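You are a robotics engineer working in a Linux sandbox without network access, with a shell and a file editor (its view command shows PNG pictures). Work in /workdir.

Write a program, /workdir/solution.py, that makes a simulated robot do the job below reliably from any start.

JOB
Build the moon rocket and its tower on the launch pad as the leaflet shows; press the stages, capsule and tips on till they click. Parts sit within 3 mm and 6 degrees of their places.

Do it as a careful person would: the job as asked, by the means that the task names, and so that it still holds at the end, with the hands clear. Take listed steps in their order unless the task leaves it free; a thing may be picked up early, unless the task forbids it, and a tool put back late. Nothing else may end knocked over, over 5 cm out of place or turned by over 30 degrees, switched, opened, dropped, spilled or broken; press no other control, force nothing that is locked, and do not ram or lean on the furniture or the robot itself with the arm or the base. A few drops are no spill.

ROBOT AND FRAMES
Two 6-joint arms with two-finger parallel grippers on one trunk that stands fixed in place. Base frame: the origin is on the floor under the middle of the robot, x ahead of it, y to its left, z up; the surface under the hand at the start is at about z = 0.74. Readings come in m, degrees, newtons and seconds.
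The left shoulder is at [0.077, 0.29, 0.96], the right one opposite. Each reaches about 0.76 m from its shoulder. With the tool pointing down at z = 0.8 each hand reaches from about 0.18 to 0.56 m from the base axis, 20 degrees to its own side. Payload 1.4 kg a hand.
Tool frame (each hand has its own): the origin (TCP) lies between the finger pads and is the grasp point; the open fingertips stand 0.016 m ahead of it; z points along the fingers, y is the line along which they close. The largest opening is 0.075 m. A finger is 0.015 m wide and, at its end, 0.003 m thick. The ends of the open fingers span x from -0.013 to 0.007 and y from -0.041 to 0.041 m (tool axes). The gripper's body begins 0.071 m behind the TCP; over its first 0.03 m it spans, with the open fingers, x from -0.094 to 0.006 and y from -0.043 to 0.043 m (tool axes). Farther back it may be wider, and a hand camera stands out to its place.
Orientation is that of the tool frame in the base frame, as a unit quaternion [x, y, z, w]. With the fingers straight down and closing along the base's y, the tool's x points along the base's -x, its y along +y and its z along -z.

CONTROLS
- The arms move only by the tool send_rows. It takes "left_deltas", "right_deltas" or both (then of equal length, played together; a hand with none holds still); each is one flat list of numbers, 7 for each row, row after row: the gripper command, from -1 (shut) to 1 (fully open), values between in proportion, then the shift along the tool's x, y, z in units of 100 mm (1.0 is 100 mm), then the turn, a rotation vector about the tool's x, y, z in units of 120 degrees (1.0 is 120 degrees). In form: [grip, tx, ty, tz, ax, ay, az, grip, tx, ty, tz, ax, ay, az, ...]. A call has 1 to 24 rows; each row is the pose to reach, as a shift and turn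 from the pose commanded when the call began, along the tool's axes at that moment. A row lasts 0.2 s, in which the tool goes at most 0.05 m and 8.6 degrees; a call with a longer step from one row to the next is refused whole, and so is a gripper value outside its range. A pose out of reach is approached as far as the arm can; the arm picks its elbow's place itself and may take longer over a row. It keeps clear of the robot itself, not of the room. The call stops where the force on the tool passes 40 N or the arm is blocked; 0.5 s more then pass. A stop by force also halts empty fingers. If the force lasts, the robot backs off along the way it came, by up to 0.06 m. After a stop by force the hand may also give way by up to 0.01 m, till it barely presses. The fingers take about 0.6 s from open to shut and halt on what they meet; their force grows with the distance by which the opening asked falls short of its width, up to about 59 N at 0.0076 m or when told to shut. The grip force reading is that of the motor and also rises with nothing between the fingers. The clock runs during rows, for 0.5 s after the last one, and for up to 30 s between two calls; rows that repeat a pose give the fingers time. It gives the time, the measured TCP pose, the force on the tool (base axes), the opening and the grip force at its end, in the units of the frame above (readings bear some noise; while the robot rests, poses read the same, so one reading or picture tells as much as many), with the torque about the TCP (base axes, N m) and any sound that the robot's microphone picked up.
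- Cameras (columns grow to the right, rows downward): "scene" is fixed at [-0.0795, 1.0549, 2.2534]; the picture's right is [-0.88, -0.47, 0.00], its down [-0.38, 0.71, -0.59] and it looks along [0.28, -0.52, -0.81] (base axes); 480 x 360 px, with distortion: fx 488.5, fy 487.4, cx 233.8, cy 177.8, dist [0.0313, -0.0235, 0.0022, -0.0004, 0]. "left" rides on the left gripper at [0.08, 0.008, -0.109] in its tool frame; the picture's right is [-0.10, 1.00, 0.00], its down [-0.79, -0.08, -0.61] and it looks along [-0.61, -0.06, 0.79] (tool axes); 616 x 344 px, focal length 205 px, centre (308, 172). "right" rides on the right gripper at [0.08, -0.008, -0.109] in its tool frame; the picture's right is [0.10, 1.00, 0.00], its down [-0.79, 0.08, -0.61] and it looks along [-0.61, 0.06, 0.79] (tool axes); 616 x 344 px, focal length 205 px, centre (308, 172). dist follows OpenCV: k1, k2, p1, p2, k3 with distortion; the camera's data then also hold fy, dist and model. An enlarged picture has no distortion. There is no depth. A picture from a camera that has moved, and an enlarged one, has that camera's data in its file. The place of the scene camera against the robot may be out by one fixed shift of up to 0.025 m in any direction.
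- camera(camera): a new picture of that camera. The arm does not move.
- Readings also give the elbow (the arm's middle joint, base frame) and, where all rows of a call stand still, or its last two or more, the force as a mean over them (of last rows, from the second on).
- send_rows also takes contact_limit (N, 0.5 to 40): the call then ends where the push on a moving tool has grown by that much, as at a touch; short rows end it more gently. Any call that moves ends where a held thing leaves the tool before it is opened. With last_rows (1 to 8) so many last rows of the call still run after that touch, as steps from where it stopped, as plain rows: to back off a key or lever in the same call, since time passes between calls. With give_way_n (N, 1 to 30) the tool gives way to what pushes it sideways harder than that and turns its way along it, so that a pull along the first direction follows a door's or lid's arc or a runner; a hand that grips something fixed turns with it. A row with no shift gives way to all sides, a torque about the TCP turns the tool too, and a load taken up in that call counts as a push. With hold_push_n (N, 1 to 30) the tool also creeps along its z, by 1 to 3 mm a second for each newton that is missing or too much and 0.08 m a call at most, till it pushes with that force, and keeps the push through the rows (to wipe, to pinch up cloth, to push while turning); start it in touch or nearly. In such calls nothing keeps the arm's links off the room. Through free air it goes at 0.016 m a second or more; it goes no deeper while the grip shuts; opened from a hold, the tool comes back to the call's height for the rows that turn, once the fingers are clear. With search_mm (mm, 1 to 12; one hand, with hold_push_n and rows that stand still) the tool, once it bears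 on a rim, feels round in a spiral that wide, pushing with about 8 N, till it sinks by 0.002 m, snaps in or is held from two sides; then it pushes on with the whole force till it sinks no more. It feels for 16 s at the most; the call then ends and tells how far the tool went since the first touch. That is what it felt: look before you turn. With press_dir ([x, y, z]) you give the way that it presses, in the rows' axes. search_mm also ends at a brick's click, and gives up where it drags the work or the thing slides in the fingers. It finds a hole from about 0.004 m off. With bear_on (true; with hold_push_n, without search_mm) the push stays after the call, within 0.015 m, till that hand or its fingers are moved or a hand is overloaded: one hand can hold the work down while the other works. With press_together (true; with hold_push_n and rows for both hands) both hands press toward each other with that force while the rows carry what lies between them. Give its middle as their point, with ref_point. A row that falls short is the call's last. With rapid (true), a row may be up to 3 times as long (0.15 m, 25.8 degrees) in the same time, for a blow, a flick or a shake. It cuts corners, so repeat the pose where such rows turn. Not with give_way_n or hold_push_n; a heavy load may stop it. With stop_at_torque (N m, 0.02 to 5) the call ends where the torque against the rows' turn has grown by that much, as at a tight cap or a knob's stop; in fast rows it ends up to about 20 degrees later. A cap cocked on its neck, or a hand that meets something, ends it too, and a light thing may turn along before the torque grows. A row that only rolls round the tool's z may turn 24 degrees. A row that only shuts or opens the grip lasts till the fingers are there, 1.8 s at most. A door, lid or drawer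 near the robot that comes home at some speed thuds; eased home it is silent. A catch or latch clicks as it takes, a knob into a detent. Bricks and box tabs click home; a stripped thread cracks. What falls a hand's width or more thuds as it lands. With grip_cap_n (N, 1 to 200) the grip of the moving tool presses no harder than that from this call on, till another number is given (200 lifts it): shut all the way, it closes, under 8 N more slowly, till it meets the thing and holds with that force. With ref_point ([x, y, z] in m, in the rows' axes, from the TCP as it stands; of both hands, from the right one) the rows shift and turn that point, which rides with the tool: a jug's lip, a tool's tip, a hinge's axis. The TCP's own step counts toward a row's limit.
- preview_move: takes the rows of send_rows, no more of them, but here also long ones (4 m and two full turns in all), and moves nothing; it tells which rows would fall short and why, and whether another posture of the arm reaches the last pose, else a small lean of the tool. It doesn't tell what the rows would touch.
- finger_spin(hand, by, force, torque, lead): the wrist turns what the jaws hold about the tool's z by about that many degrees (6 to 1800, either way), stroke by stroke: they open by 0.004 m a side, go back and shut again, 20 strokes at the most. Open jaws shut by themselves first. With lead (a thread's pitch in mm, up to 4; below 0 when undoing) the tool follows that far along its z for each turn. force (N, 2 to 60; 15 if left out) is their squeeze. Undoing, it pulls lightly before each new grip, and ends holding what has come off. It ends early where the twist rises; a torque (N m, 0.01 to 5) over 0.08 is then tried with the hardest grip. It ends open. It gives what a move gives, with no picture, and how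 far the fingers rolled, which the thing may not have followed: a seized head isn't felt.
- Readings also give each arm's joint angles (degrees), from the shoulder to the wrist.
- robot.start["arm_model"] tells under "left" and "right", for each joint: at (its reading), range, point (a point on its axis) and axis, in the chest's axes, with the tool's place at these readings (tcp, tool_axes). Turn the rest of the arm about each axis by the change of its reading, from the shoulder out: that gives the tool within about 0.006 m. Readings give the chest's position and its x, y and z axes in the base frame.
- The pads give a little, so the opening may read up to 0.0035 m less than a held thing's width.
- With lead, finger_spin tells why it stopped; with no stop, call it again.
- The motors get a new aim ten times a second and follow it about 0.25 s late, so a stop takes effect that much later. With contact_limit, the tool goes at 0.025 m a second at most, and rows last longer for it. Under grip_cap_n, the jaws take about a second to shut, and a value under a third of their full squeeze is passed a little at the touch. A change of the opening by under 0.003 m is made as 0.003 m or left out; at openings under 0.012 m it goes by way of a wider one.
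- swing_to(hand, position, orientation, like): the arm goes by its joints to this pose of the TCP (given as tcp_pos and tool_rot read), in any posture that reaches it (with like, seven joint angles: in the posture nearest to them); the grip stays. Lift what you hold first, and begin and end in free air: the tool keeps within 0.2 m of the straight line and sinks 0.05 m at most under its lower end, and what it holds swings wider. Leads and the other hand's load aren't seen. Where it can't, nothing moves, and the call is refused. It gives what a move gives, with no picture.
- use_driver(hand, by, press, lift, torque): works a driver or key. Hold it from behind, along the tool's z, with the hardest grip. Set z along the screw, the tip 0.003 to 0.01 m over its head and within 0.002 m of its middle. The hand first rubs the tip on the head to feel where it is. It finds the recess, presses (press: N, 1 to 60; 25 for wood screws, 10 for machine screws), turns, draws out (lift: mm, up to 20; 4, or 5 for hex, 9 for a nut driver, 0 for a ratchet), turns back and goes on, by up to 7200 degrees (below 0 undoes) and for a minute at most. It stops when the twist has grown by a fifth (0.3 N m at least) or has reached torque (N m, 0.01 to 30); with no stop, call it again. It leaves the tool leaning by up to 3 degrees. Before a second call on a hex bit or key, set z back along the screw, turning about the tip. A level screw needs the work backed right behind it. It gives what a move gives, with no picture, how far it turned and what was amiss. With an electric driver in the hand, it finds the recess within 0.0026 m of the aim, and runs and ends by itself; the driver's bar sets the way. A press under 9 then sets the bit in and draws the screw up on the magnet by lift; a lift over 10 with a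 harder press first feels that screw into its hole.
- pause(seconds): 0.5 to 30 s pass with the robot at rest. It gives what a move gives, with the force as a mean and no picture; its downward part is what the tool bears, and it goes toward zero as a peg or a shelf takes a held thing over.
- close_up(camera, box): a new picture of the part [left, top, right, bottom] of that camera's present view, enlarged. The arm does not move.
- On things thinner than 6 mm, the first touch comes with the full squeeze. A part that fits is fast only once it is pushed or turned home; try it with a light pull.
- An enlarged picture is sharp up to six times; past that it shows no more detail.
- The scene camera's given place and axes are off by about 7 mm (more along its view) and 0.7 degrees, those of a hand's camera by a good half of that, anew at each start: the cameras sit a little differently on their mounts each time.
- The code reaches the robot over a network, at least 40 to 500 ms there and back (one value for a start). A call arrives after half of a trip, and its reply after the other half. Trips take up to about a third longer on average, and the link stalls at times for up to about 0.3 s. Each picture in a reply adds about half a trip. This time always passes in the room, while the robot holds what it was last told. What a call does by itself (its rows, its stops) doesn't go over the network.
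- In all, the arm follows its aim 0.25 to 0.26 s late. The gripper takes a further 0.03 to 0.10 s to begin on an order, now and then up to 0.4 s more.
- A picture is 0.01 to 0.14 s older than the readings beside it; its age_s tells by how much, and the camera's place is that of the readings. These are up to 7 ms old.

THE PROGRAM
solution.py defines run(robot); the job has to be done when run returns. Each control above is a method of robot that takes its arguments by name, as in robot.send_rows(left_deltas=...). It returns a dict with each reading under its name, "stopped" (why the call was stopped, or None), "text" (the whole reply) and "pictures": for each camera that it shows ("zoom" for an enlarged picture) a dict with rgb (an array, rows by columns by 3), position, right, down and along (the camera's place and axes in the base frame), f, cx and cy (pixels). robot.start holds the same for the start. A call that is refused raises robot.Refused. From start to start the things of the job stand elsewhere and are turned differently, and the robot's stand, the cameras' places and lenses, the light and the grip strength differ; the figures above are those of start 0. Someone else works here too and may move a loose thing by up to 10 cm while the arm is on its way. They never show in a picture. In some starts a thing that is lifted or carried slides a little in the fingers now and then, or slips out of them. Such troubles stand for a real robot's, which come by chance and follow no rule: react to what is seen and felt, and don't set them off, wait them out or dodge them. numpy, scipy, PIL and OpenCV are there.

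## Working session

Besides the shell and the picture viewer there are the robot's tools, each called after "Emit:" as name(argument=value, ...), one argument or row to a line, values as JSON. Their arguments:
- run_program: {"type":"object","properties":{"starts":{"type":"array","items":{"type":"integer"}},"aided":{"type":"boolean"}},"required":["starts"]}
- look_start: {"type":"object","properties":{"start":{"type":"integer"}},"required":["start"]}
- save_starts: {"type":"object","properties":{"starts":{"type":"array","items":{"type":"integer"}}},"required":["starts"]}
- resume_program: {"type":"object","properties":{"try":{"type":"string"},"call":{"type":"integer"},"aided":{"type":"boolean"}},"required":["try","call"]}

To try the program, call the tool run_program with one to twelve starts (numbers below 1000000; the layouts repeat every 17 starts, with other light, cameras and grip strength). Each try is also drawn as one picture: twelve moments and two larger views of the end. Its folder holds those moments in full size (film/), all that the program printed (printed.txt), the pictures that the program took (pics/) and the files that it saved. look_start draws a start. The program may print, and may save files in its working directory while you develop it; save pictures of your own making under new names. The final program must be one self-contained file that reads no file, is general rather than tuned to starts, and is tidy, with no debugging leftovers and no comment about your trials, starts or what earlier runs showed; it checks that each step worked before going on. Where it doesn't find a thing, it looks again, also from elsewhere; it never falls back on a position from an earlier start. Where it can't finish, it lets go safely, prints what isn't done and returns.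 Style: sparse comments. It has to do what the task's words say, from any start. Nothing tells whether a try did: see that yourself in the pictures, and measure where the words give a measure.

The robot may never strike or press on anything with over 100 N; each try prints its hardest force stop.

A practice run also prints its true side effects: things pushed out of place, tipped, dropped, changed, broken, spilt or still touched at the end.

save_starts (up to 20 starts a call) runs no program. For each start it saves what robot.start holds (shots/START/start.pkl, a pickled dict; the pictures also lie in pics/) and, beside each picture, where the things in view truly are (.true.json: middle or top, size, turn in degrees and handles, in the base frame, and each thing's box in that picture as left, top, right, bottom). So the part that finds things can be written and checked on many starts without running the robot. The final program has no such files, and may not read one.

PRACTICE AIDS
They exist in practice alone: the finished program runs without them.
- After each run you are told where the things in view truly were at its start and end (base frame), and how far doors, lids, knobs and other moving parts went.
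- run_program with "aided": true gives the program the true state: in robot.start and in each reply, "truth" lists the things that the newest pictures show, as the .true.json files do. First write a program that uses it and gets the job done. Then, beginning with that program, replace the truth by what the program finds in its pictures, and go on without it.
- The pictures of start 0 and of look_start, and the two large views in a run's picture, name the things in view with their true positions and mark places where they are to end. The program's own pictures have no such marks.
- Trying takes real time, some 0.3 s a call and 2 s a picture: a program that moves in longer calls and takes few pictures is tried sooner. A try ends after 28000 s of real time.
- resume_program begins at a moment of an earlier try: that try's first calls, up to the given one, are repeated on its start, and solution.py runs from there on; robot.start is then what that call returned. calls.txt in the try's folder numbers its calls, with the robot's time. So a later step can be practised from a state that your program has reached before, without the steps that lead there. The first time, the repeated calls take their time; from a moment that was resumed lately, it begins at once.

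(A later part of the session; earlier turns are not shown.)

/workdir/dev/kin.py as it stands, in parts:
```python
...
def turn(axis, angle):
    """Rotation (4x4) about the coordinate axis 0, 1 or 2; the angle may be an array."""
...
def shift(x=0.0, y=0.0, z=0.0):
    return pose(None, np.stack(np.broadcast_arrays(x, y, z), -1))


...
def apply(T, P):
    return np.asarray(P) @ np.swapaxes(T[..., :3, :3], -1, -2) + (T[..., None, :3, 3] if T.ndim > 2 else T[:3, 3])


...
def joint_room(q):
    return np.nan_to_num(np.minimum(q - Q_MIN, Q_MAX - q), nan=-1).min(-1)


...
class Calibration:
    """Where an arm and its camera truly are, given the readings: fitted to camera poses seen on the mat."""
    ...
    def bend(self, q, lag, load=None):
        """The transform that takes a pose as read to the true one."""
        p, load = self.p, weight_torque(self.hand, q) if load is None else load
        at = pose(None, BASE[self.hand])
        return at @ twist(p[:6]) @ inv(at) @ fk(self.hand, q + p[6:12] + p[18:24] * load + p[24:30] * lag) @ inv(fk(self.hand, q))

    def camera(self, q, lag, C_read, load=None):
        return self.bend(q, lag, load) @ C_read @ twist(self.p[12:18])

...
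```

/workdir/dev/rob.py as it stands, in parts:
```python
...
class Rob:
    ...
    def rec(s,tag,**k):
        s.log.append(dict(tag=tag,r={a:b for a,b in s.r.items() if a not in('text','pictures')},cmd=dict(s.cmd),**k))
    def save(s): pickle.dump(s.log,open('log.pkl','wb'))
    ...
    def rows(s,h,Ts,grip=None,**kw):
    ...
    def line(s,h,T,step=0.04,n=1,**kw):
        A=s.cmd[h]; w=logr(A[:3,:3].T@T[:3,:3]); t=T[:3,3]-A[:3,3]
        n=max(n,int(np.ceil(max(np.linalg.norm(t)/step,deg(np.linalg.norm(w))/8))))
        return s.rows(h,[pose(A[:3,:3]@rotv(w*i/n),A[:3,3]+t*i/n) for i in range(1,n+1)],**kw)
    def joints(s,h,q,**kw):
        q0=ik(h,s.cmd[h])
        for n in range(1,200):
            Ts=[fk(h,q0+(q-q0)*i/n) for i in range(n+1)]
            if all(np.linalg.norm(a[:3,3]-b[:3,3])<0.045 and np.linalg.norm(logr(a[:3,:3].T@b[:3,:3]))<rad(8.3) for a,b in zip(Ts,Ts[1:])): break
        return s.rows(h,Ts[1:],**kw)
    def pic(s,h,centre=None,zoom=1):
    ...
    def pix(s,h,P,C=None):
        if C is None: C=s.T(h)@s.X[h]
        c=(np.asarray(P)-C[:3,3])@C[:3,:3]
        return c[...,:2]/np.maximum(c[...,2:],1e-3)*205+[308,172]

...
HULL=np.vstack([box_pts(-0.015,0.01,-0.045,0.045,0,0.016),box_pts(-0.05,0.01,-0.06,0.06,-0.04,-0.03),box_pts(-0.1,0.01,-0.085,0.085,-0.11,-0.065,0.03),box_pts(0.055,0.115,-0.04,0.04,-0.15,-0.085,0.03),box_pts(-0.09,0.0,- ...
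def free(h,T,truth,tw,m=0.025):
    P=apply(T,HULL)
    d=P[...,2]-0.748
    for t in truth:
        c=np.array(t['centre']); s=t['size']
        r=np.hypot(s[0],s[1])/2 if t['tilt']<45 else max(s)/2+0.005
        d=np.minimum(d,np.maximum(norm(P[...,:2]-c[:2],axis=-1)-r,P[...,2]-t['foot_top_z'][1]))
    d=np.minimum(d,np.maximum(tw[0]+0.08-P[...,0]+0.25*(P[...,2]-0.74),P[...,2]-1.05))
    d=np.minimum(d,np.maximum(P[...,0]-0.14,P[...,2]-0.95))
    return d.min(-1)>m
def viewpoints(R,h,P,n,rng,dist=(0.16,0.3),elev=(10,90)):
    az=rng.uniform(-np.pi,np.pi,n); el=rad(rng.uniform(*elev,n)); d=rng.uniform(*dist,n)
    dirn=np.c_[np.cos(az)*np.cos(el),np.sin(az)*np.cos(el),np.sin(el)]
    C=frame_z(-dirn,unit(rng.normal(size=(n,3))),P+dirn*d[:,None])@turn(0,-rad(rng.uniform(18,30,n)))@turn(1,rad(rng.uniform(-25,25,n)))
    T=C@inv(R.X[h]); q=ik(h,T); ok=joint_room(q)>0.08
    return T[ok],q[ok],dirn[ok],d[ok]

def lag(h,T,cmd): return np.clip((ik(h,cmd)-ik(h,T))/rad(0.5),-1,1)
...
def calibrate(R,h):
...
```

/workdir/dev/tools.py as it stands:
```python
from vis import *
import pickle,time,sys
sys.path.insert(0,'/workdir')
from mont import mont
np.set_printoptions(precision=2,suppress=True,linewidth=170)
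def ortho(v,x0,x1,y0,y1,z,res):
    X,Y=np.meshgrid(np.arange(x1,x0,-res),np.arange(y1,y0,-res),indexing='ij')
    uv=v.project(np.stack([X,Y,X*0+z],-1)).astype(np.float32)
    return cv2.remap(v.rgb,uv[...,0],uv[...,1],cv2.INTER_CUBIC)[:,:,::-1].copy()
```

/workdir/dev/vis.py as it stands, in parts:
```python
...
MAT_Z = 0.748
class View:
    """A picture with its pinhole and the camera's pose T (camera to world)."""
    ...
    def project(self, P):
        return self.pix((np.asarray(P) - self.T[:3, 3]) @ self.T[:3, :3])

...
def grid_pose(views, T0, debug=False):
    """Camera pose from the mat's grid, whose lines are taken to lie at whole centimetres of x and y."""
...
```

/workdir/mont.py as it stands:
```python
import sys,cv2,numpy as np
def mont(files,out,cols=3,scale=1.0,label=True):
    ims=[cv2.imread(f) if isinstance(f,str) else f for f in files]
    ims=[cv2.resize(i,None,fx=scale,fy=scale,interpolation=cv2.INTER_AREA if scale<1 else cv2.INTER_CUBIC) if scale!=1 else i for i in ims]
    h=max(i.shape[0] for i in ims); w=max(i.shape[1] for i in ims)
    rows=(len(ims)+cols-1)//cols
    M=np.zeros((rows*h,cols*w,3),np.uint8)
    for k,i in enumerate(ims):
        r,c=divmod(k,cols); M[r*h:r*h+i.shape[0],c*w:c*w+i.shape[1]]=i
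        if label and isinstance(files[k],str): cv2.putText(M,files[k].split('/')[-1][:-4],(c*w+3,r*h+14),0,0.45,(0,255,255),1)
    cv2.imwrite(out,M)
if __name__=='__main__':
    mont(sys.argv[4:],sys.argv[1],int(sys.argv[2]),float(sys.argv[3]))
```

```bash
cd /workdir; cat > solution.py <<'EOF'
import sys
sys.path.insert(0,'/workdir/dev')
from rob import *
def run(robot):
    R=Rob(robot)
    cal={}
    R.joints('right',rad([-60,0,85,70,0,0]))
    cal['left']=calibrate(R,'left')
    R.joints('left',rad([60,0,85,70,0,0]))
    cal['right']=calibrate(R,'right')
    R.joints('right',rad([-15,10,110,20,-50,-80]))
    R.joints('right',rad([-8,0,112,22,-50,-75]))
    for q,g in (([-30,20,80,75,0,-30],1),([-30,20,80,75,0,60],1),([-30,20,80,75,0,-115],1),([-30,20,80,75,0,-30],-1),([-30,20,80,75,0,60],-1),([-42,15,85,60,70,0],1),([-42,15,85,60,70,0],-1)):
        if q[4]: R.joints('left',rad([-10,15,85,60,0,0])); q[0]=-10
        R.joints('left',rad(q)); R.rows('left',[R.cmd['left']]*4,grip=g)
        T=R.T('left')
        R.rec('grip',g=g,pics=[R.pic('right',R.pix('right',apply(T,[0,0,-0.1])),1.4),R.pic('right',R.pix('right',apply(T,[-0.02,0,-0.03])),3.5)],own=[R.pic('left',[308,200],1.5),R.pic('left',[308,160],4)])
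    R.rec('cal',cal=cal)
    R.save()
EOF
```

```text
(no output)
```

Emit:
run_program(
  starts=[12],
)

```text
start 12: the program ran to its end; ended at 98 s after 78 calls; force stops 0; side effects: none; picture: runs/008_start12/film.png
truly, at the start (base frame, m): launch pad middle [0.492, 0.19, 0.764], turned -7.0 degrees; tail unit middle [0.335, 0.143, 0.769], turned -13.0 degrees; tail fin middle [0.422, 0.46, 0.775], turned -90.0 degrees; short booster pair middle [0.397, 0.424, 0.816], turned -84.0 degrees; tail fin middle [0.422, 0.535, 0.775], turned -90.0 degrees; short booster pair middle [0.618, 0.471, 0.816], turned -46.0 degrees; booster yoke middle [0.351, 0.007, 0.755], turned -165.0 degrees; launch tower middle [0.612, 0.025, 0.833], turned -90.0 degrees; first stage middle [0.592, 0.567, 0.77], turned -8.0 degrees; red booster tip middle [0.629, -0.029, 0.759], turned 92.0 degrees; red booster tip middle [0.631, -0.157, 0.759], turned -58.0 degrees; red booster tip middle [0.503, -0.015, 0.759], turned 71.0 degrees; red booster tip middle [0.5, -0.273, 0.751], turned -125.0 degrees; second stage middle [0.559, 0.035, 0.768], turned -85.0 degrees; crew capsule middle [0.639, 0.11, 0.765], turned 55.0 degrees; nose spike middle [0.431, -0.039, 0.755], turned 112.0 degrees
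truly, at the end (base frame, m): launch pad middle [0.492, 0.19, 0.764], turned -7.0 degrees; tail unit middle [0.335, 0.143, 0.769], turned -13.0 degrees; tail fin middle [0.422, 0.46, 0.775], turned -90.0 degrees; short booster pair middle [0.397, 0.424, 0.816], turned -84.0 degrees; tail fin middle [0.422, 0.535, 0.775], turned -90.0 degrees; short booster pair middle [0.618, 0.471, 0.816], turned -46.0 degrees; booster yoke middle [0.351, 0.007, 0.755], turned -165.0 degrees; launch tower middle [0.612, 0.025, 0.833], turned -90.0 degrees; first stage middle [0.592, 0.567, 0.77], turned -8.0 degrees; red booster tip middle [0.629, -0.029, 0.759], turned 92.0 degrees; red booster tip middle [0.631, -0.157, 0.759], turned -58.0 degrees; red booster tip middle [0.503, -0.015, 0.759], turned 71.0 degrees; red booster tip middle [0.5, -0.273, 0.751], turned -125.0 degrees; second stage middle [0.559, 0.035, 0.768], turned -85.0 degrees; crew capsule middle [0.639, 0.11, 0.765], turned 55.0 degrees; nose spike middle [0.431, -0.039, 0.755], turned 112.0 degrees
STOP stopped in row 7 (right hand): the arm was blocked (forearm on something outside); the commanded pose is now the measured one
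left 5 calibrated
right 3 calibrated
```

```bash
cd /workdir/dev; head -50 ../runs/008_start12/calls.txt | grep -v close_up | cut -c1-200; cat > t6.py <<'EOF'
from tools import *
from rob import *
L=pickle.load(open('../runs/008_start12/log.pkl','rb'))
cal=L[-1]['cal']; ims=[]
for x in L[:-1]:
    Tl=tcp(x['r'],'left'); Tr=tcp(x['r'],'right')
    Tl=cal['left'].bend(ik('left',Tl),lag('left',Tl,x['cmd']['left']))@Tl
    v=View(x['pics'][0]); v.T=cal['right'].camera(ik('right',Tr),lag('right',Tr,x['cmd']['right']),v.T_read)
    im=v.rgb[:,:,::-1].copy()
    im=(255*(im/255.)**0.6).astype(np.uint8)
    for a,c in zip(np.eye(3),((0,0,255),(0,255,0),(255,0,0))):
        p=v.project(apply(Tl,np.array([a*0,a*0.05]))).astype(int); cv2.line(im,p[0],p[1],c,1)
    ims.append(im)
mont(ims[:6],'../pics/a.png',2)
EOF
python3 t6.py
```

```text
1 1.8 s send_rows
2 3.3 s send_rows
5 7.1 s send_rows
8 13.1 s send_rows
11 17.8 s send_rows
14 20.8 s send_rows
17 25.0 s send_rows
18 26.7 s send_rows
21 30.6 s send_rows
24 36.6 s send_rows
27 41.3 s send_rows
30 44.2 s send_rows
33 49.0 s send_rows
34 50.1 s send_rows
35 53.6 s send_rows
36 55.1 s send_rows
41 59.3 s send_rows
42 60.8 s send_rows
47 67.1 s send_rows
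48 68.6 s send_rows
```

View /workdir/pics/a.png

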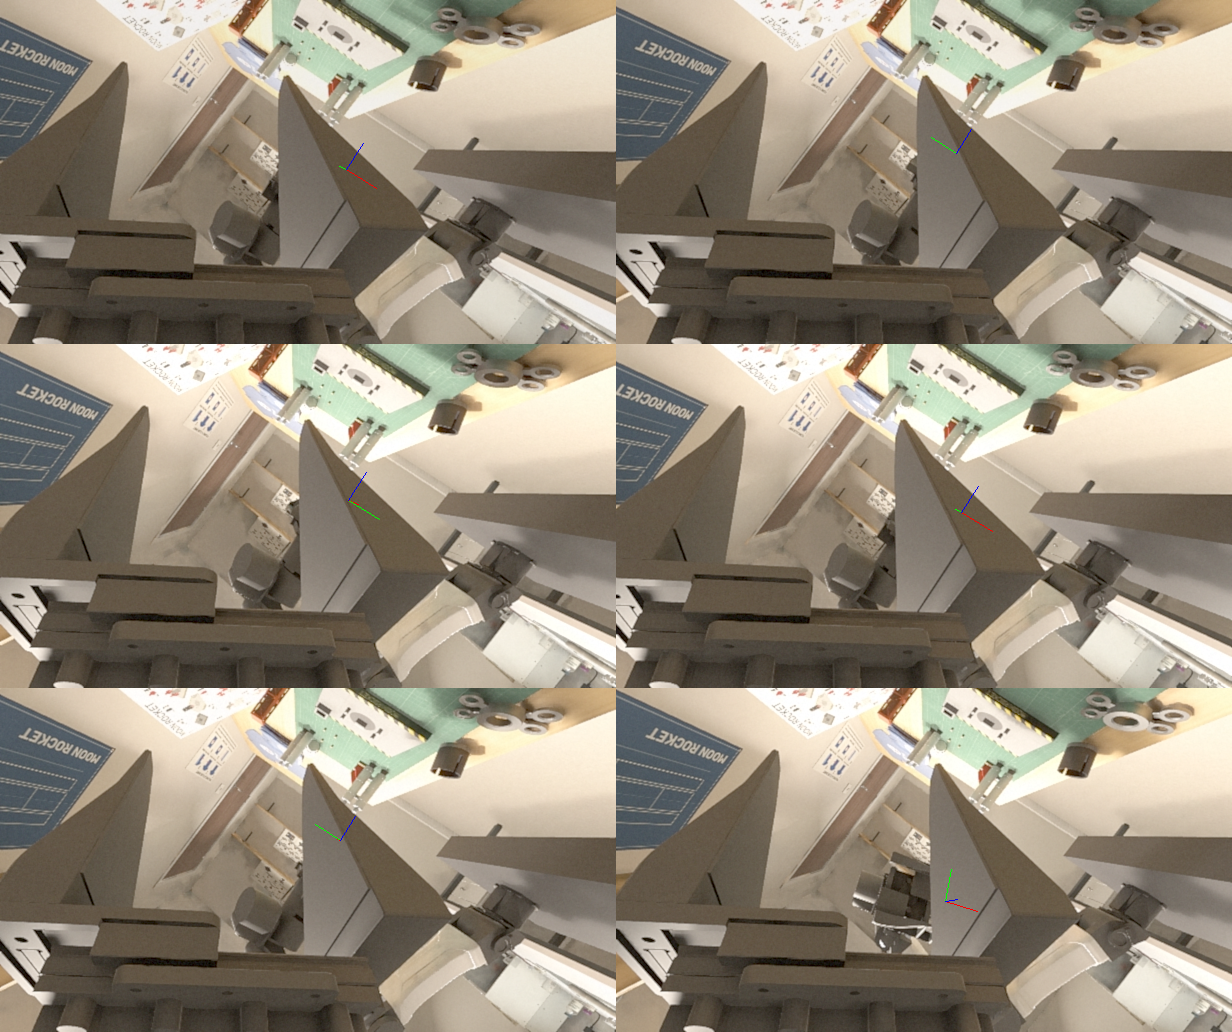

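```bash
cd /workdir/dev; cat >> tools.py <<'EOF'
def gridlines(im,x0,x1,y0,y1,res,step=0.1):
    for x in np.arange(np.ceil(x0/step)*step,x1,step):
        r=int(round((x1-x)/res)); cv2.line(im,(0,r),(im.shape[1],r),(255,0,255),1); cv2.putText(im,'%.2f'%x,(2,r-2),0,0.4,(255,0,0),1)
    for y in np.arange(np.ceil(y0/step)*step,y1,step):
        c=int(round((y1-y)/res)); cv2.line(im,(c,0),(c,im.shape[0]),(255,0,255),1); cv2.putText(im,'%.2f'%y,(c+2,12),0,0.4,(255,0,0),1)
    return im
EOF
cat > t7.py <<'EOF'
from tools import *
import json
ims=[]
for s in (5,14):
    d=pickle.load(open(f'../shots/{s}/start.pkl','rb')); v=View(d['pictures']['scene'])
    tw=[t for t in json.load(open(f'../shots/{s}/pics/000_scene.true.json'))['things'] if 'tower' in t['name']][0]
    v.T=inv(shift(*tw['centre'][:2])@turn(2,rad(tw['yaw']+90)))@v.T
    ims.append(gridlines(ortho(v,-0.45,0.55,-0.85,0.95,0.744,0.0018),-0.45,0.55,-0.85,0.95,0.0018))
mont(ims,'../pics/a.png',1)
EOF
python3 t7.py
```

```text
(no output)
```

View /workdir/pics/a.png

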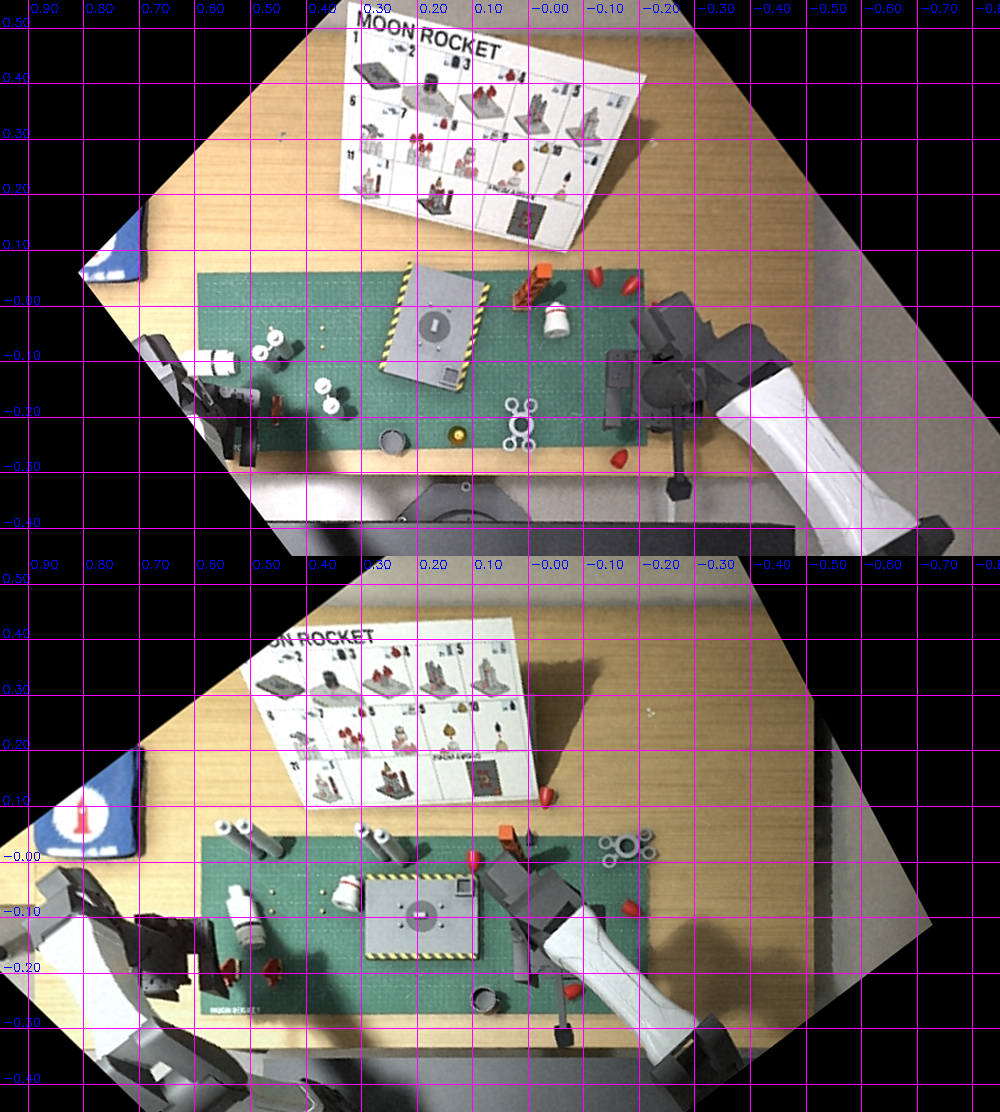

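```bash
cd /workdir/dev; python3 - <<'EOF'
s=open('rob.py').read()
s=s.replace("    return d.min(-1)>m","    d=np.minimum(d,P[...,1]-(tw[1]-0.48))\n    return d.min(-1)>m")
s+='''
PARK={'left':rad([45,-15,110,55,0,0]),'right':rad([-12,-25,120,55,0,0])}
def goto(R,h,q,truth,tw,rng):
    q0=ik(h,R.cmd[h]); a=np.linspace(0,1,50)[3:,None]
    for k in range(300):
        via=None if k==0 else np.r_[(q0[0]+q[0])/2,rad([10,85,50]),0,(q0[5]+q[5])/2]+rng.normal(size=6)*0.35
        path=q0+(q-q0)*a if via is None else np.vstack([q0+(via-q0)*a,via+(q-via)*a])
        if (joint_room(path)>0.03).all() and free(h,fk(h,path),truth,tw,0.03).all():
            if via is not None: R.joints(h,via)
            R.joints(h,q); return True
    return False
'''
open('rob.py','w').write(s)
EOF
cat > ../solution.py <<'EOF'
import sys
sys.path.insert(0,'/workdir/dev')
from rob import *
def run(robot):
    R=Rob(robot); rng=np.random.default_rng(1)
    truth=R.truth
    tw=np.array([t for t in truth if t['name']=='launch tower'][0]['centre'])
    G=np.stack(np.meshgrid(np.linspace(tw[0]-0.26,tw[0]+0.03,12),np.linspace(tw[1]-0.22,tw[1]+0.55,30),[MAT_Z]),-1).reshape(-1,3)
    def gridpic(h):
        C=R.T(h)@R.X[h]; uv=R.pix(h,G,C); d=norm(G-C[:3,3],axis=1)
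        ok=(uv[:,0]>20)&(uv[:,0]<596)&(uv[:,1]>10)&(uv[:,1]<150)
        if ok.sum()<3: return R.pic(h,[308,100],1.7)
        return R.pic(h,np.average(uv[ok],axis=0,weights=d[ok]**-5),1.8)
    cal={}
    R.joints('right',PARK['right'])
    cal['left']=calibrate(R,'left')
    R.joints('left',PARK['left'])
    cal['right']=calibrate(R,'right')
    h='right'; done=set()
    for t in sorted(truth,key=lambda t:t['centre'][1]):
        P=np.array(t['centre']); nm=t['name']
        if P[1]>0.1 or nm in done: continue
        big=max(t['size'])>0.09
        T,q,dirn,d=viewpoints(R,h,P,30000,rng,(0.2,0.3) if big else (0.13,0.25),(10,90))
        ok=free(h,T,truth,tw,0.032); T,q,dirn,d=T[ok],q[ok],dirn[ok],d[ok]
        got=[]
        for k in range(5):
            if len(q)==0: break
            sc=dirn[:,2]*2.5 if not got else np.min([norm(dirn-g,axis=1) for g in got],0)
            i=np.argmax(sc-2*d)
            got.append(dirn[i])
            if not goto(R,h,q[i],truth,tw,rng): continue
            pics=[gridpic(h)]
            z=min(6,344/205*d[i]/(max(t['size'])*1.25+0.01))
            C=cal[h].camera(R.q(h),lag(h,R.T(h),R.cmd[h]),R.T(h)@R.X[h])
            pics.append(R.pic(h,R.pix(h,P,C),max(z,1.01)))
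            R.rec('look',h=h,name=nm,thing=t,pics=pics)
        done.add(nm)
    goto(R,h,PARK[h],truth,tw,rng)
    R.joints('left',rad([-30,20,80,75,0,-30]))
    P=apply(R.T('left'),[-0.04,0,-0.06])
    T,q,dirn,d=viewpoints(R,'right',P,60000,rng,(0.3,0.36),(0,30))
    ok=free('right',T,truth,tw,0.03)&(apply(T,HULL)[...,1].max(-1)<-0.1); 
    i=np.argmin(dirn[ok][:,2]); goto(R,'right',q[ok][i],truth,tw,rng)
    for roll,g in ((-30,1),(60,1),(-115,1),(-30,-1),(60,-1)):
        R.joints('left',rad([-30,20,80,75,0,roll])); R.rows('left',[R.cmd['left']]*4,grip=g)
        T=R.T('left')
        R.rec('grip',g=g,pics=[R.pic('right',R.pix('right',apply(T,[0,0,-0.1])),1.5),R.pic('right',R.pix('right',apply(T,[-0.02,0,-0.03])),4)])
    R.rec('cal',cal=cal)
    R.save()
EOF
```

```text
(no output)
```

Emit:
run_program(
  starts=[9],
  aided=true,
)

```text
start 9: the program ran to its end; ended at 341 s after 172 calls; force stops 0; side effects: none; picture: runs/009_start9/film.png
truly, at the start (base frame, m): launch pad middle [0.499, 0.189, 0.764], turned 175.0 degrees; tail unit middle [0.298, 0.194, 0.772], turned 152.0 degrees; tail fin middle [0.353, 0.437, 0.775], turned -88.0 degrees; short booster pair middle [0.42, 0.348, 0.816], turned 162.0 degrees; tail fin middle [0.351, 0.512, 0.775], turned -88.0 degrees; short booster pair middle [0.406, 0.56, 0.816], turned -11.0 degrees; booster yoke middle [0.345, -0.034, 0.755], turned 14.0 degrees; launch tower middle [0.557, 0.008, 0.833], turned -88.0 degrees; first stage middle [0.538, 0.545, 0.77], turned 176.0 degrees; red booster tip middle [0.265, 0.01, 0.751], turned 81.0 degrees; red booster tip middle [0.381, -0.258, 0.751], turned 150.0 degrees; red booster tip middle [0.432, -0.041, 0.759], turned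 -35.0 degrees; red booster tip middle [0.33, 0.107, 0.759], turned 145.0 degrees; second stage middle [0.503, -0.202, 0.768], turned 163.0 degrees; crew capsule middle [0.61, -0.053, 0.765], turned 97.0 degrees; nose spike middle [0.542, -0.069, 0.755], turned -28.0 degrees
truly, at the end (base frame, m): launch pad middle [0.499, 0.189, 0.764], turned 175.0 degrees; tail unit middle [0.298, 0.194, 0.772], turned 152.0 degrees; tail fin middle [0.353, 0.437, 0.775], turned -88.0 degrees; short booster pair middle [0.42, 0.348, 0.816], turned 162.0 degrees; tail fin middle [0.351, 0.512, 0.775], turned -88.0 degrees; short booster pair middle [0.406, 0.56, 0.816], turned -11.0 degrees; booster yoke middle [0.345, -0.034, 0.755], turned 14.0 degrees; launch tower middle [0.557, 0.008, 0.833], turned -88.0 degrees; first stage middle [0.538, 0.545, 0.77], turned 176.0 degrees; red booster tip middle [0.265, 0.01, 0.751], turned 81.0 degrees; red booster tip middle [0.381, -0.258, 0.751], turned 150.0 degrees; red booster tip middle [0.432, -0.041, 0.759], turned -35.0 degrees; red booster tip middle [0.33, 0.107, 0.759], turned 145.0 degrees; second stage middle [0.503, -0.202, 0.768], turned 163.0 degrees; crew capsule middle [0.61, -0.053, 0.765], turned 97.0 degrees; nose spike middle [0.542, -0.069, 0.755], turned -28.0 degrees
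left 5 calibrated
right 3 calibrated
```

```bash
cd /workdir/dev; cat > t6.py <<'EOF'
from tools import *
from rob import *
L=pickle.load(open('../runs/009_start9/log.pkl','rb'))
cal=L[-1]['cal']; ims=[]
for x in L:
    if x['tag']!='grip': continue
    Tl=tcp(x['r'],'left'); Tr=tcp(x['r'],'right')
    Tl=cal['left'].bend(ik('left',Tl),lag('left',Tl,x['cmd']['left']))@Tl
    for p in x['pics']:
        v=View(p); v.T=cal['right'].camera(ik('right',Tr),lag('right',Tr,x['cmd']['right']),v.T_read)
        im=v.rgb[:,:,::-1].copy()
        im=(255*(im/255.)**0.6).astype(np.uint8)
        for a,c in zip(np.eye(3),((0,0,255),(0,255,0),(255,0,0))):
            p=v.project(apply(Tl,np.array([a*0,a*0.05]))).astype(int); cv2.line(im,p[0],p[1],c,1)
        ims.append(im)
    print(apply(inv(Tl),v.T[:3,3]))
mont(ims[:6]+ims[7::2],'../pics/a.png',2)
EOF
python3 t6.py
```

```text
[ 0.1  -0.31 -0.05]
[-0.36 -0.15 -0.05]
[ 0.28  0.12 -0.05]
[ 0.11 -0.31 -0.05]
[-0.36 -0.15 -0.06]
```

View /workdir/pics/a.png

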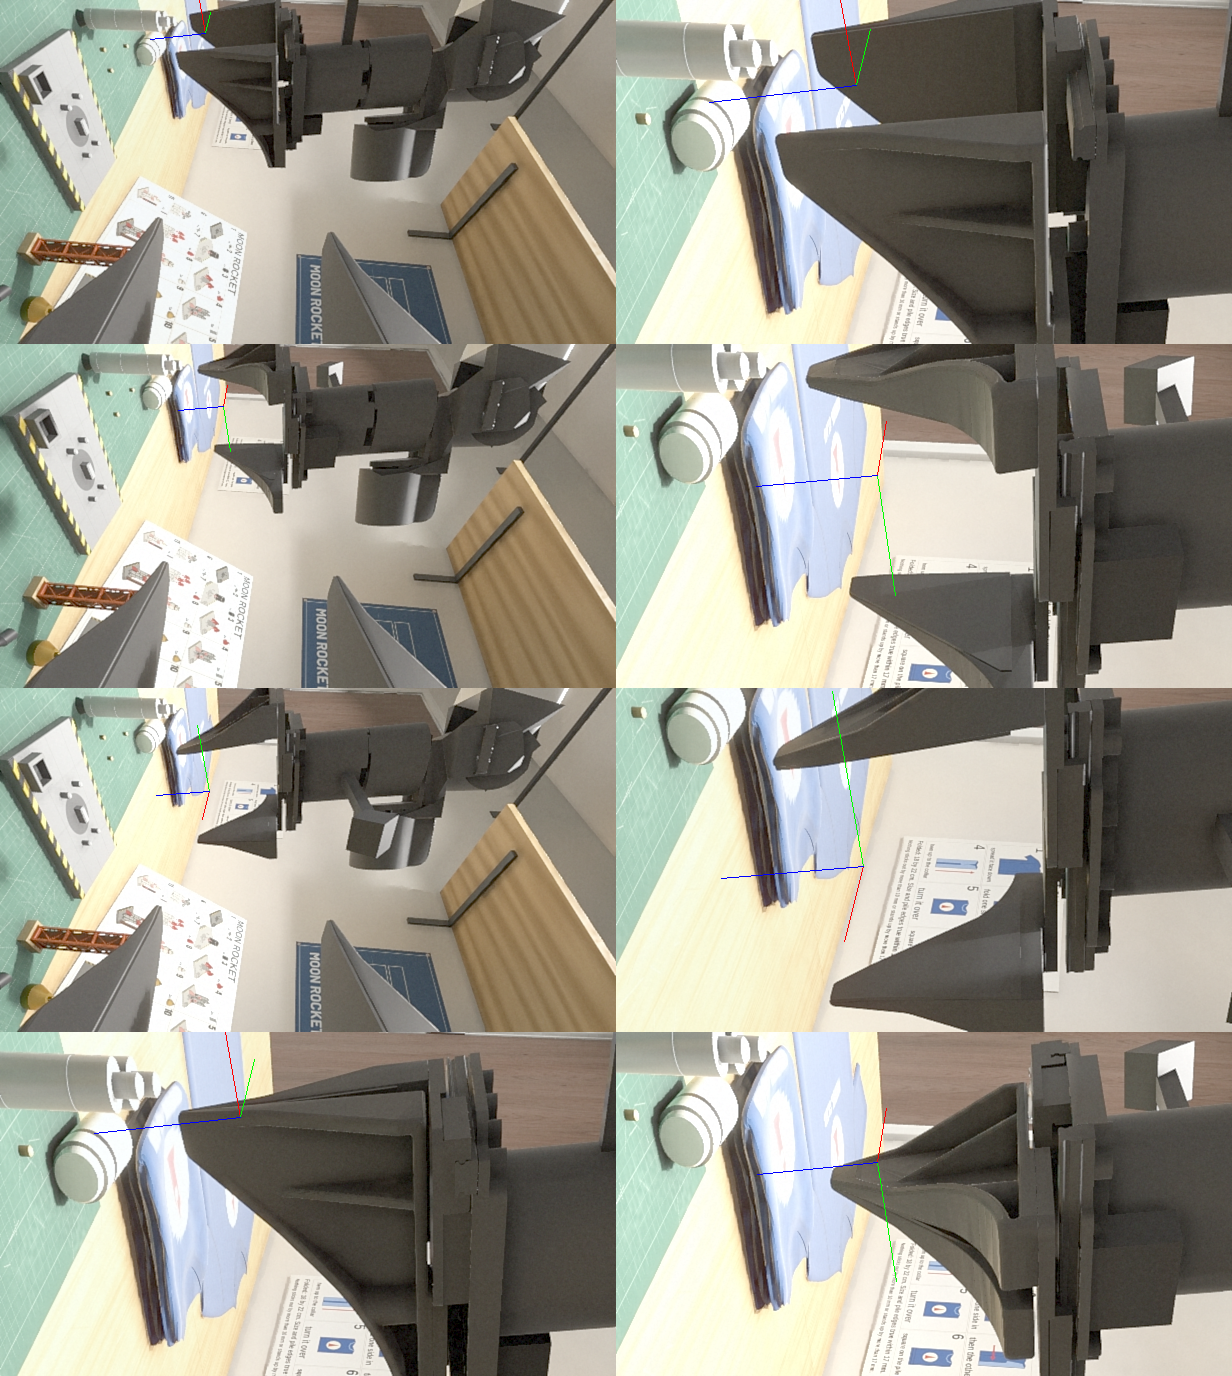

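```bash
cd /workdir/dev; cat >> tools.py <<'EOF'
def plane_view(v,F,u0,u1,w0,w1,res,step=0.01,gamma=0.7,lines=True):
    """rectify on the x-z plane of frame F: x to the right, z up"""
    U,W=np.meshgrid(np.arange(u0,u1,res),np.arange(w1,w0,-res))
    uv=v.project(apply(F,np.stack([U,U*0,W],-1))).astype(np.float32)
    im=cv2.remap(v.rgb,uv[...,0],uv[...,1],cv2.INTER_CUBIC)[:,:,::-1]
    im=np.ascontiguousarray((255*(im/255.)**gamma).astype(np.uint8)); o=im.copy()
    for x in np.arange(np.ceil(u0/step)*step,u1,step):
        c=int(round((x-u0)/res)); cv2.line(o,(c,0),(c,im.shape[0] if lines else 8),(255,0,255),1); cv2.putText(im,'%g'%round(x*1000),(c+1,10),0,0.35,(255,0,0),1)
    for z in np.arange(np.ceil(w0/step)*step,w1,step):
        r=int(round((w1-z)/res)); cv2.line(o,(0,r),(im.shape[1] if lines else 8,r),(255,0,255),1); cv2.putText(im,'%g'%round(z*1000),(1,r-1),0,0.35,(255,0,0),1)
    return cv2.addWeighted(im,0.7,o,0.3,0)
EOF
cat > t6.py <<'EOF'
from tools import *
from rob import *
L=pickle.load(open('../runs/009_start9/log.pkl','rb'))
cal=L[-1]['cal']; V=[]
for x in L:
    if x['tag']!='grip': continue
    Tl=tcp(x['r'],'left'); Tr=tcp(x['r'],'right')
    Tl=cal['left'].bend(ik('left',Tl),lag('left',Tl,x['cmd']['left']))@Tl
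    for p in x['pics']:
        v=View(p); v.T=inv(Tl)@cal['right'].camera(ik('right',Tr),lag('right',Tr,x['cmd']['right']),v.T_read); V.append(v)
ims=[plane_view(V[7],shift(),-0.11,0.03,-0.11,0.03,0.0003,gamma=0.5),plane_view(V[5],shift(0.006)@turn(2,np.pi/2),-0.07,0.07,-0.11,0.03,0.0003,gamma=0.5),plane_view(V[9],shift(-0.0)@turn(2,np.pi/2),-0.07,0.07,-0.11,0.03,0.0003,gamma=0.5),
     plane_view(V[6],shift(),-0.16,0.12,-0.25,0.03,0.0006,0.02),plane_view(V[4],shift(0.08)@turn(2,np.pi/2),-0.14,0.14,-0.25,0.03,0.0006,0.02),plane_view(V[2],shift(-0.04)@turn(2,np.pi/2),-0.14,0.14,-0.25,0.03,0.0006,0.02)]
mont(ims,'../pics/a.png',3)
EOF
python3 t6.py
```

```text
(no output)
```

View /workdir/pics/a.png

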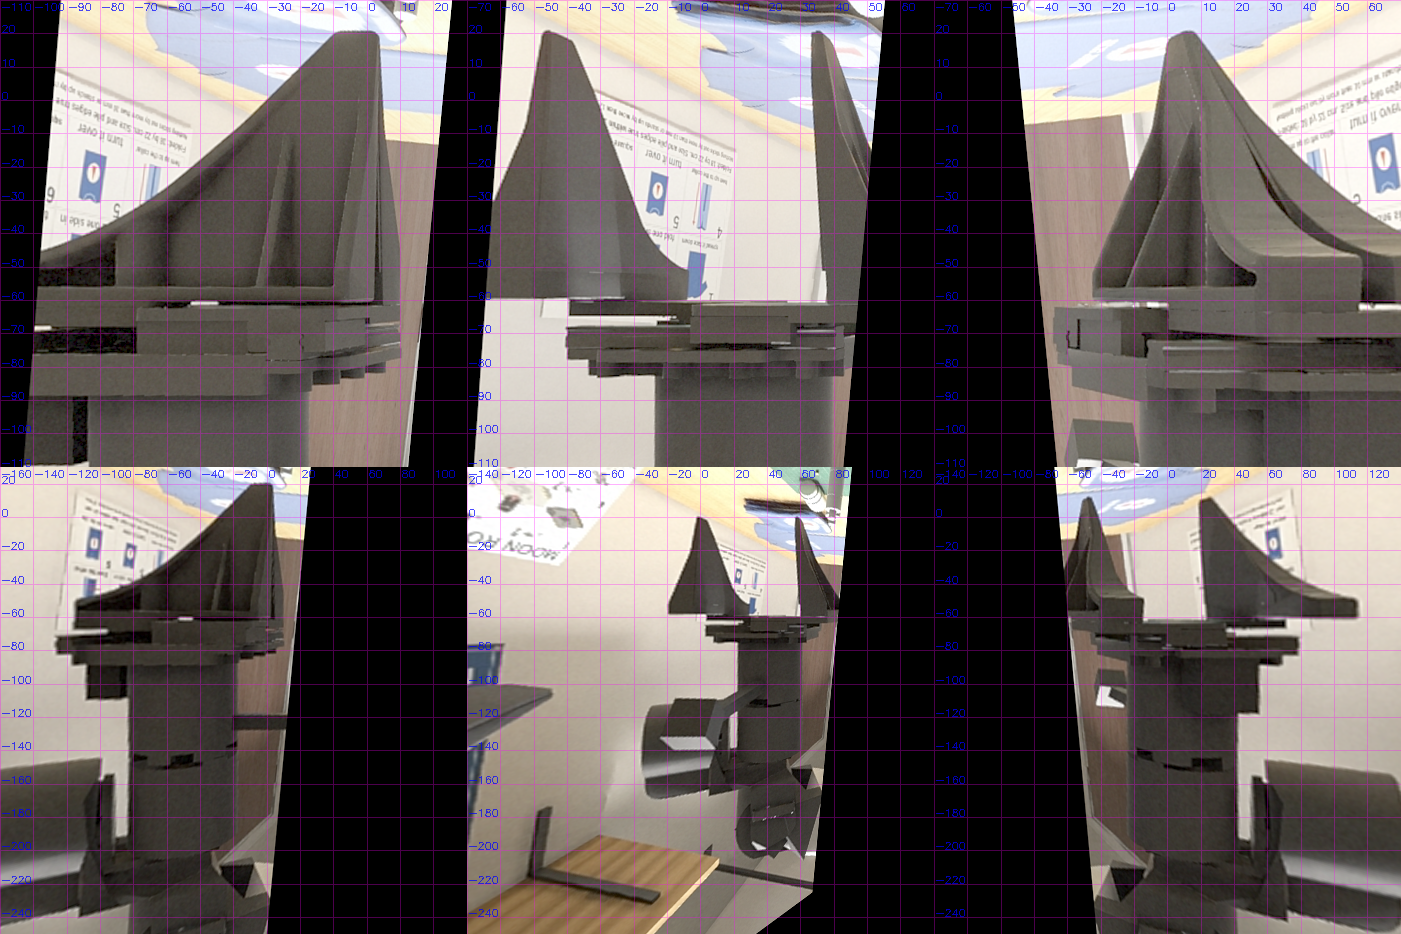

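```bash
cd /workdir/dev; cat > geo.py <<'EOF'
from tools import *
from rob import *
def load(run,hands):
    L=pickle.load(open(f'../runs/{run}/log.pkl','rb'))
    out=[]
    for h in hands:
        cal=L[-1]['cal'][h] if 'cal' in L[-1] else Calibration(h)
        xs=[x for x in L if x['tag']=='look' and x['h']==h]
        for rep in range(2):
          for x in xs:
            if 'Tg' in x: continue
            x['q']=ik(h,tcp(x['r'],h)); x['lag']=lag(h,tcp(x['r'],h),x['cmd'][h]); x['v']=[View(p) for p in x['pics']]
            o=grid_pose(x['v'][:1],cal.camera(x['q'],x['lag'],x['v'][0].T_read))
            if o and o[1]['share']>0.8 and o[1]['n']>800:
                T=o[0]; T[0,3]-=0.01*o[1]['phase'][0]; x['Tg']=T
                cal.add(x['q'],x['lag'],x['v'][0].T_read,T,0.05 if o[1]['contrast'][0]>2 else 0.01)
        for x in xs:
            C=cal.camera(x['q'],x['lag'],x['v'][0].T_read)
            o=grid_pose(x['v'][:2],C); x['ok']=bool(o and o[1]['share']>0.75 and o[1]['n']>500)
            if x['ok']: C=o[0]
            for v in x['v']: v.T=C
            out.append(dict(name=x['name'],thing=x['thing'],v=x['v'],ok=x['ok'],run=run))
    return out
if __name__=='__main__':
    D=load('007_start7',['left'])+load('007_start8',['left'])+load('009_start9',['right'])
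    pickle.dump(D,open('geo.pkl','wb'))
    print([(k,d['name'][-6:],int(d['ok'])) for k,d in enumerate(D)])
EOF
python3 geo.py; python3 -c "
from tools import *
D=pickle.load(open('geo.pkl','rb'))
def crop(v,k):
    im=(255*(v.rgb[:,:,::-1]/255.)**0.75).astype(np.uint8)[:,100:516].copy(); cv2.putText(im,str(k),(3,15),0,0.5,(0,255,255),1); return im
ims=[crop(d['v'][1],k) for k,d in enumerate(D) if d['name'] in('tail unit','tail fin') and d['run']=='007_start7']+[crop(d['v'][1],k) for k,d in enumerate(D) if d['name'] in('tail unit',) and d['run']=='007_start8'][:2]
mont(ims,'../pics/a.png',4,0.9)
"
```

```text
[(0, 'ch pad', 1), (1, 'ch pad', 1), (2, 'ch pad', 0), (3, 'ch pad', 1), (4, 'ch pad', 1), (5, 'ch pad', 1), (6, 'r pair', 1), (7, 'r pair', 0), (8, 'r pair', 1), (9, 'r pair', 1), (10, 'r pair', 1), (11, 'il fin', 1), (12, 'il fin', 0), (13, 'il fin', 0), (14, 'il fin', 1), (15, 'il fin', 1), (16, 'l unit', 1), (17, 'l unit', 0), (18, 'l unit', 1), (19, 'l unit', 1), (20, 'l unit', 0), (21, ' stage', 1), (22, ' stage', 1), (23, ' stage', 1), (24, ' stage', 1), (25, ' stage', 1), (26, 'ch pad', 1), (27, 'ch pad', 1), (28, 'ch pad', 1), (29, 'ch pad', 0), (30, 'ch pad', 1), (31, 'ch pad', 1), (32, 'r pair', 1), (33, 'r pair', 1), (34, 'r pair', 1), (35, 'r pair', 1), (36, 'r pair', 1), (37, 'l unit', 1), (38, 'l unit', 1), (39, 'l unit', 1), (40, 'l unit', 1), (41, 'l unit', 1), (42, 'il fin', 1), (43, 'il fin', 1), (44, 'il fin', 0), (45, 'il fin', 1), (46, 'il fin', 1), (47, ' stage', 1), (48, ' stage', 0), (49, ' stage', 0), (50, ' stage', 0), (51, ' stage', 1), (52, 'er tip', 1), (53, 'er tip', 0), (54, 'er tip', 0), (55, 'er tip', 0), (56, 'er tip', 1), (57, ' stage', 1), (58, ' stage', 0), (59, ' stage', 1), (60, ' stage', 1), (61, ' stage', 1), (62, ' spike',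 1), (63, ' spike', 1), (64, ' spike', 1), (65, ' spike', 1), (66, ' spike', 1), (67, 'apsule', 1), (68, 'apsule', 1), (69, 'apsule', 1), (70, 'apsule', 1), (71, 'apsule', 1), (72, 'r yoke', 1), (73, 'r yoke', 1), (74, 'r yoke', 1), (75, 'r yoke', 1), (76, 'r yoke', 1), (77, ' tower', 1), (78, ' tower', 1), (79, ' tower', 1), (80, ' tower', 1), (81, ' tower', 1)]/workdir/dev/vis.py:117: RuntimeWarning: divide by zero encountered in divide
  w = w0 * (dist < reach) / (1 + (e / sig) ** 2) ** 2 / px ** 2
/workdir/dev/vis.py:117: RuntimeWarning: invalid value encountered in divide
  w = w0 * (dist < reach) / (1 + (e / sig) ** 2) ** 2 / px ** 2
/workdir/dev/vis.py:118: RuntimeWarning: invalid value encountered in multiply
  H = (J.T * w) @ J
/workdir/dev/vis.py:119: RuntimeWarning: invalid value encountered in matmul
  step = -np.linalg.solve(H + np.diag([1e2] * 3 + [1e3] * 3), J.T @ (w * e))
/workdir/dev/vis.py:127: RuntimeWarning: invalid value encountered in cast
  line = np.round(x / 0.01).astype(int) % 5
/workdir/dev/vis.py:132: RuntimeWarning: divide by zero encountered in divide
  sd=np.sqrt(np.diag(np.linalg.inv(H))), rms=np.sqrt(np.mean((e / px)[inl] ** 2)))
```

View /workdir/pics/a.png

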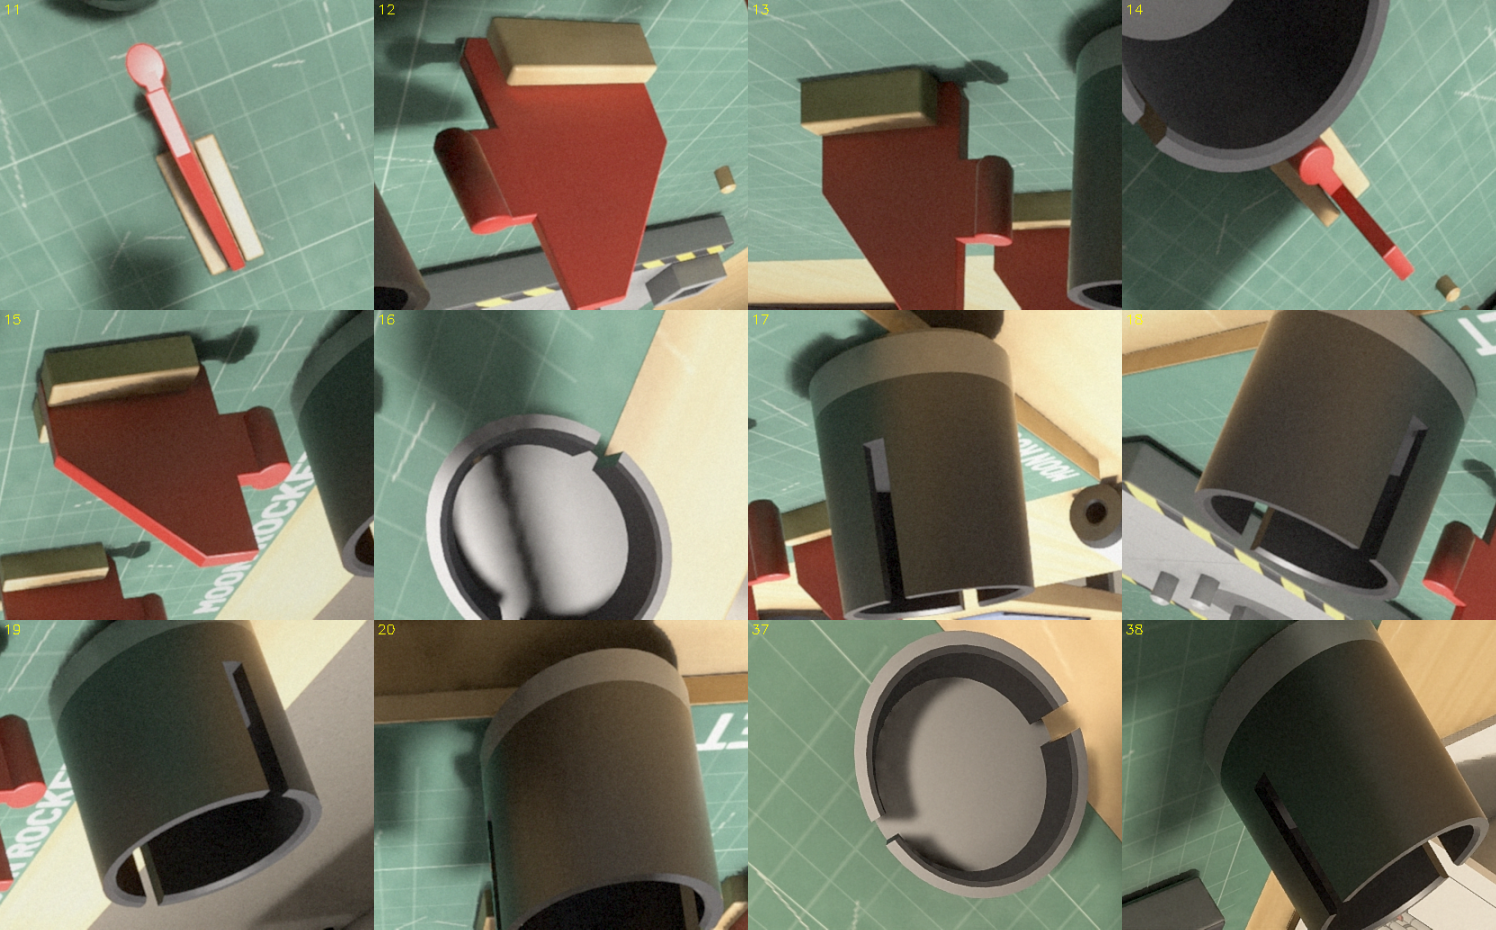

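```bash
cd /workdir/dev; python3 -c "
from tools import *
D=pickle.load(open('geo.pkl','rb'))
def crop(k,j=1):
    v=D[k]['v'][j]
    im=(255*(v.rgb[:,:,::-1]/255.)**0.85).astype(np.uint8)[:,100:516].copy(); cv2.putText(im,str(k),(3,15),0,0.5,(0,255,255),1); return im
mont([crop(k) for k in (21,22,23,25,52,53,54,55,57,58,59,60,62,63,64,65)],'../pics/a.png',4,0.85)
mont([crop(k) for k in (67,68,69,72,73,74,77,78)]+[crop(7,1),crop(8,2),crop(8,3),crop(6,3),crop(0,2),crop(1,2),crop(3,2),crop(4,3)],'../pics/b.png',4,0.85)
"
```

```text
(no output)
```

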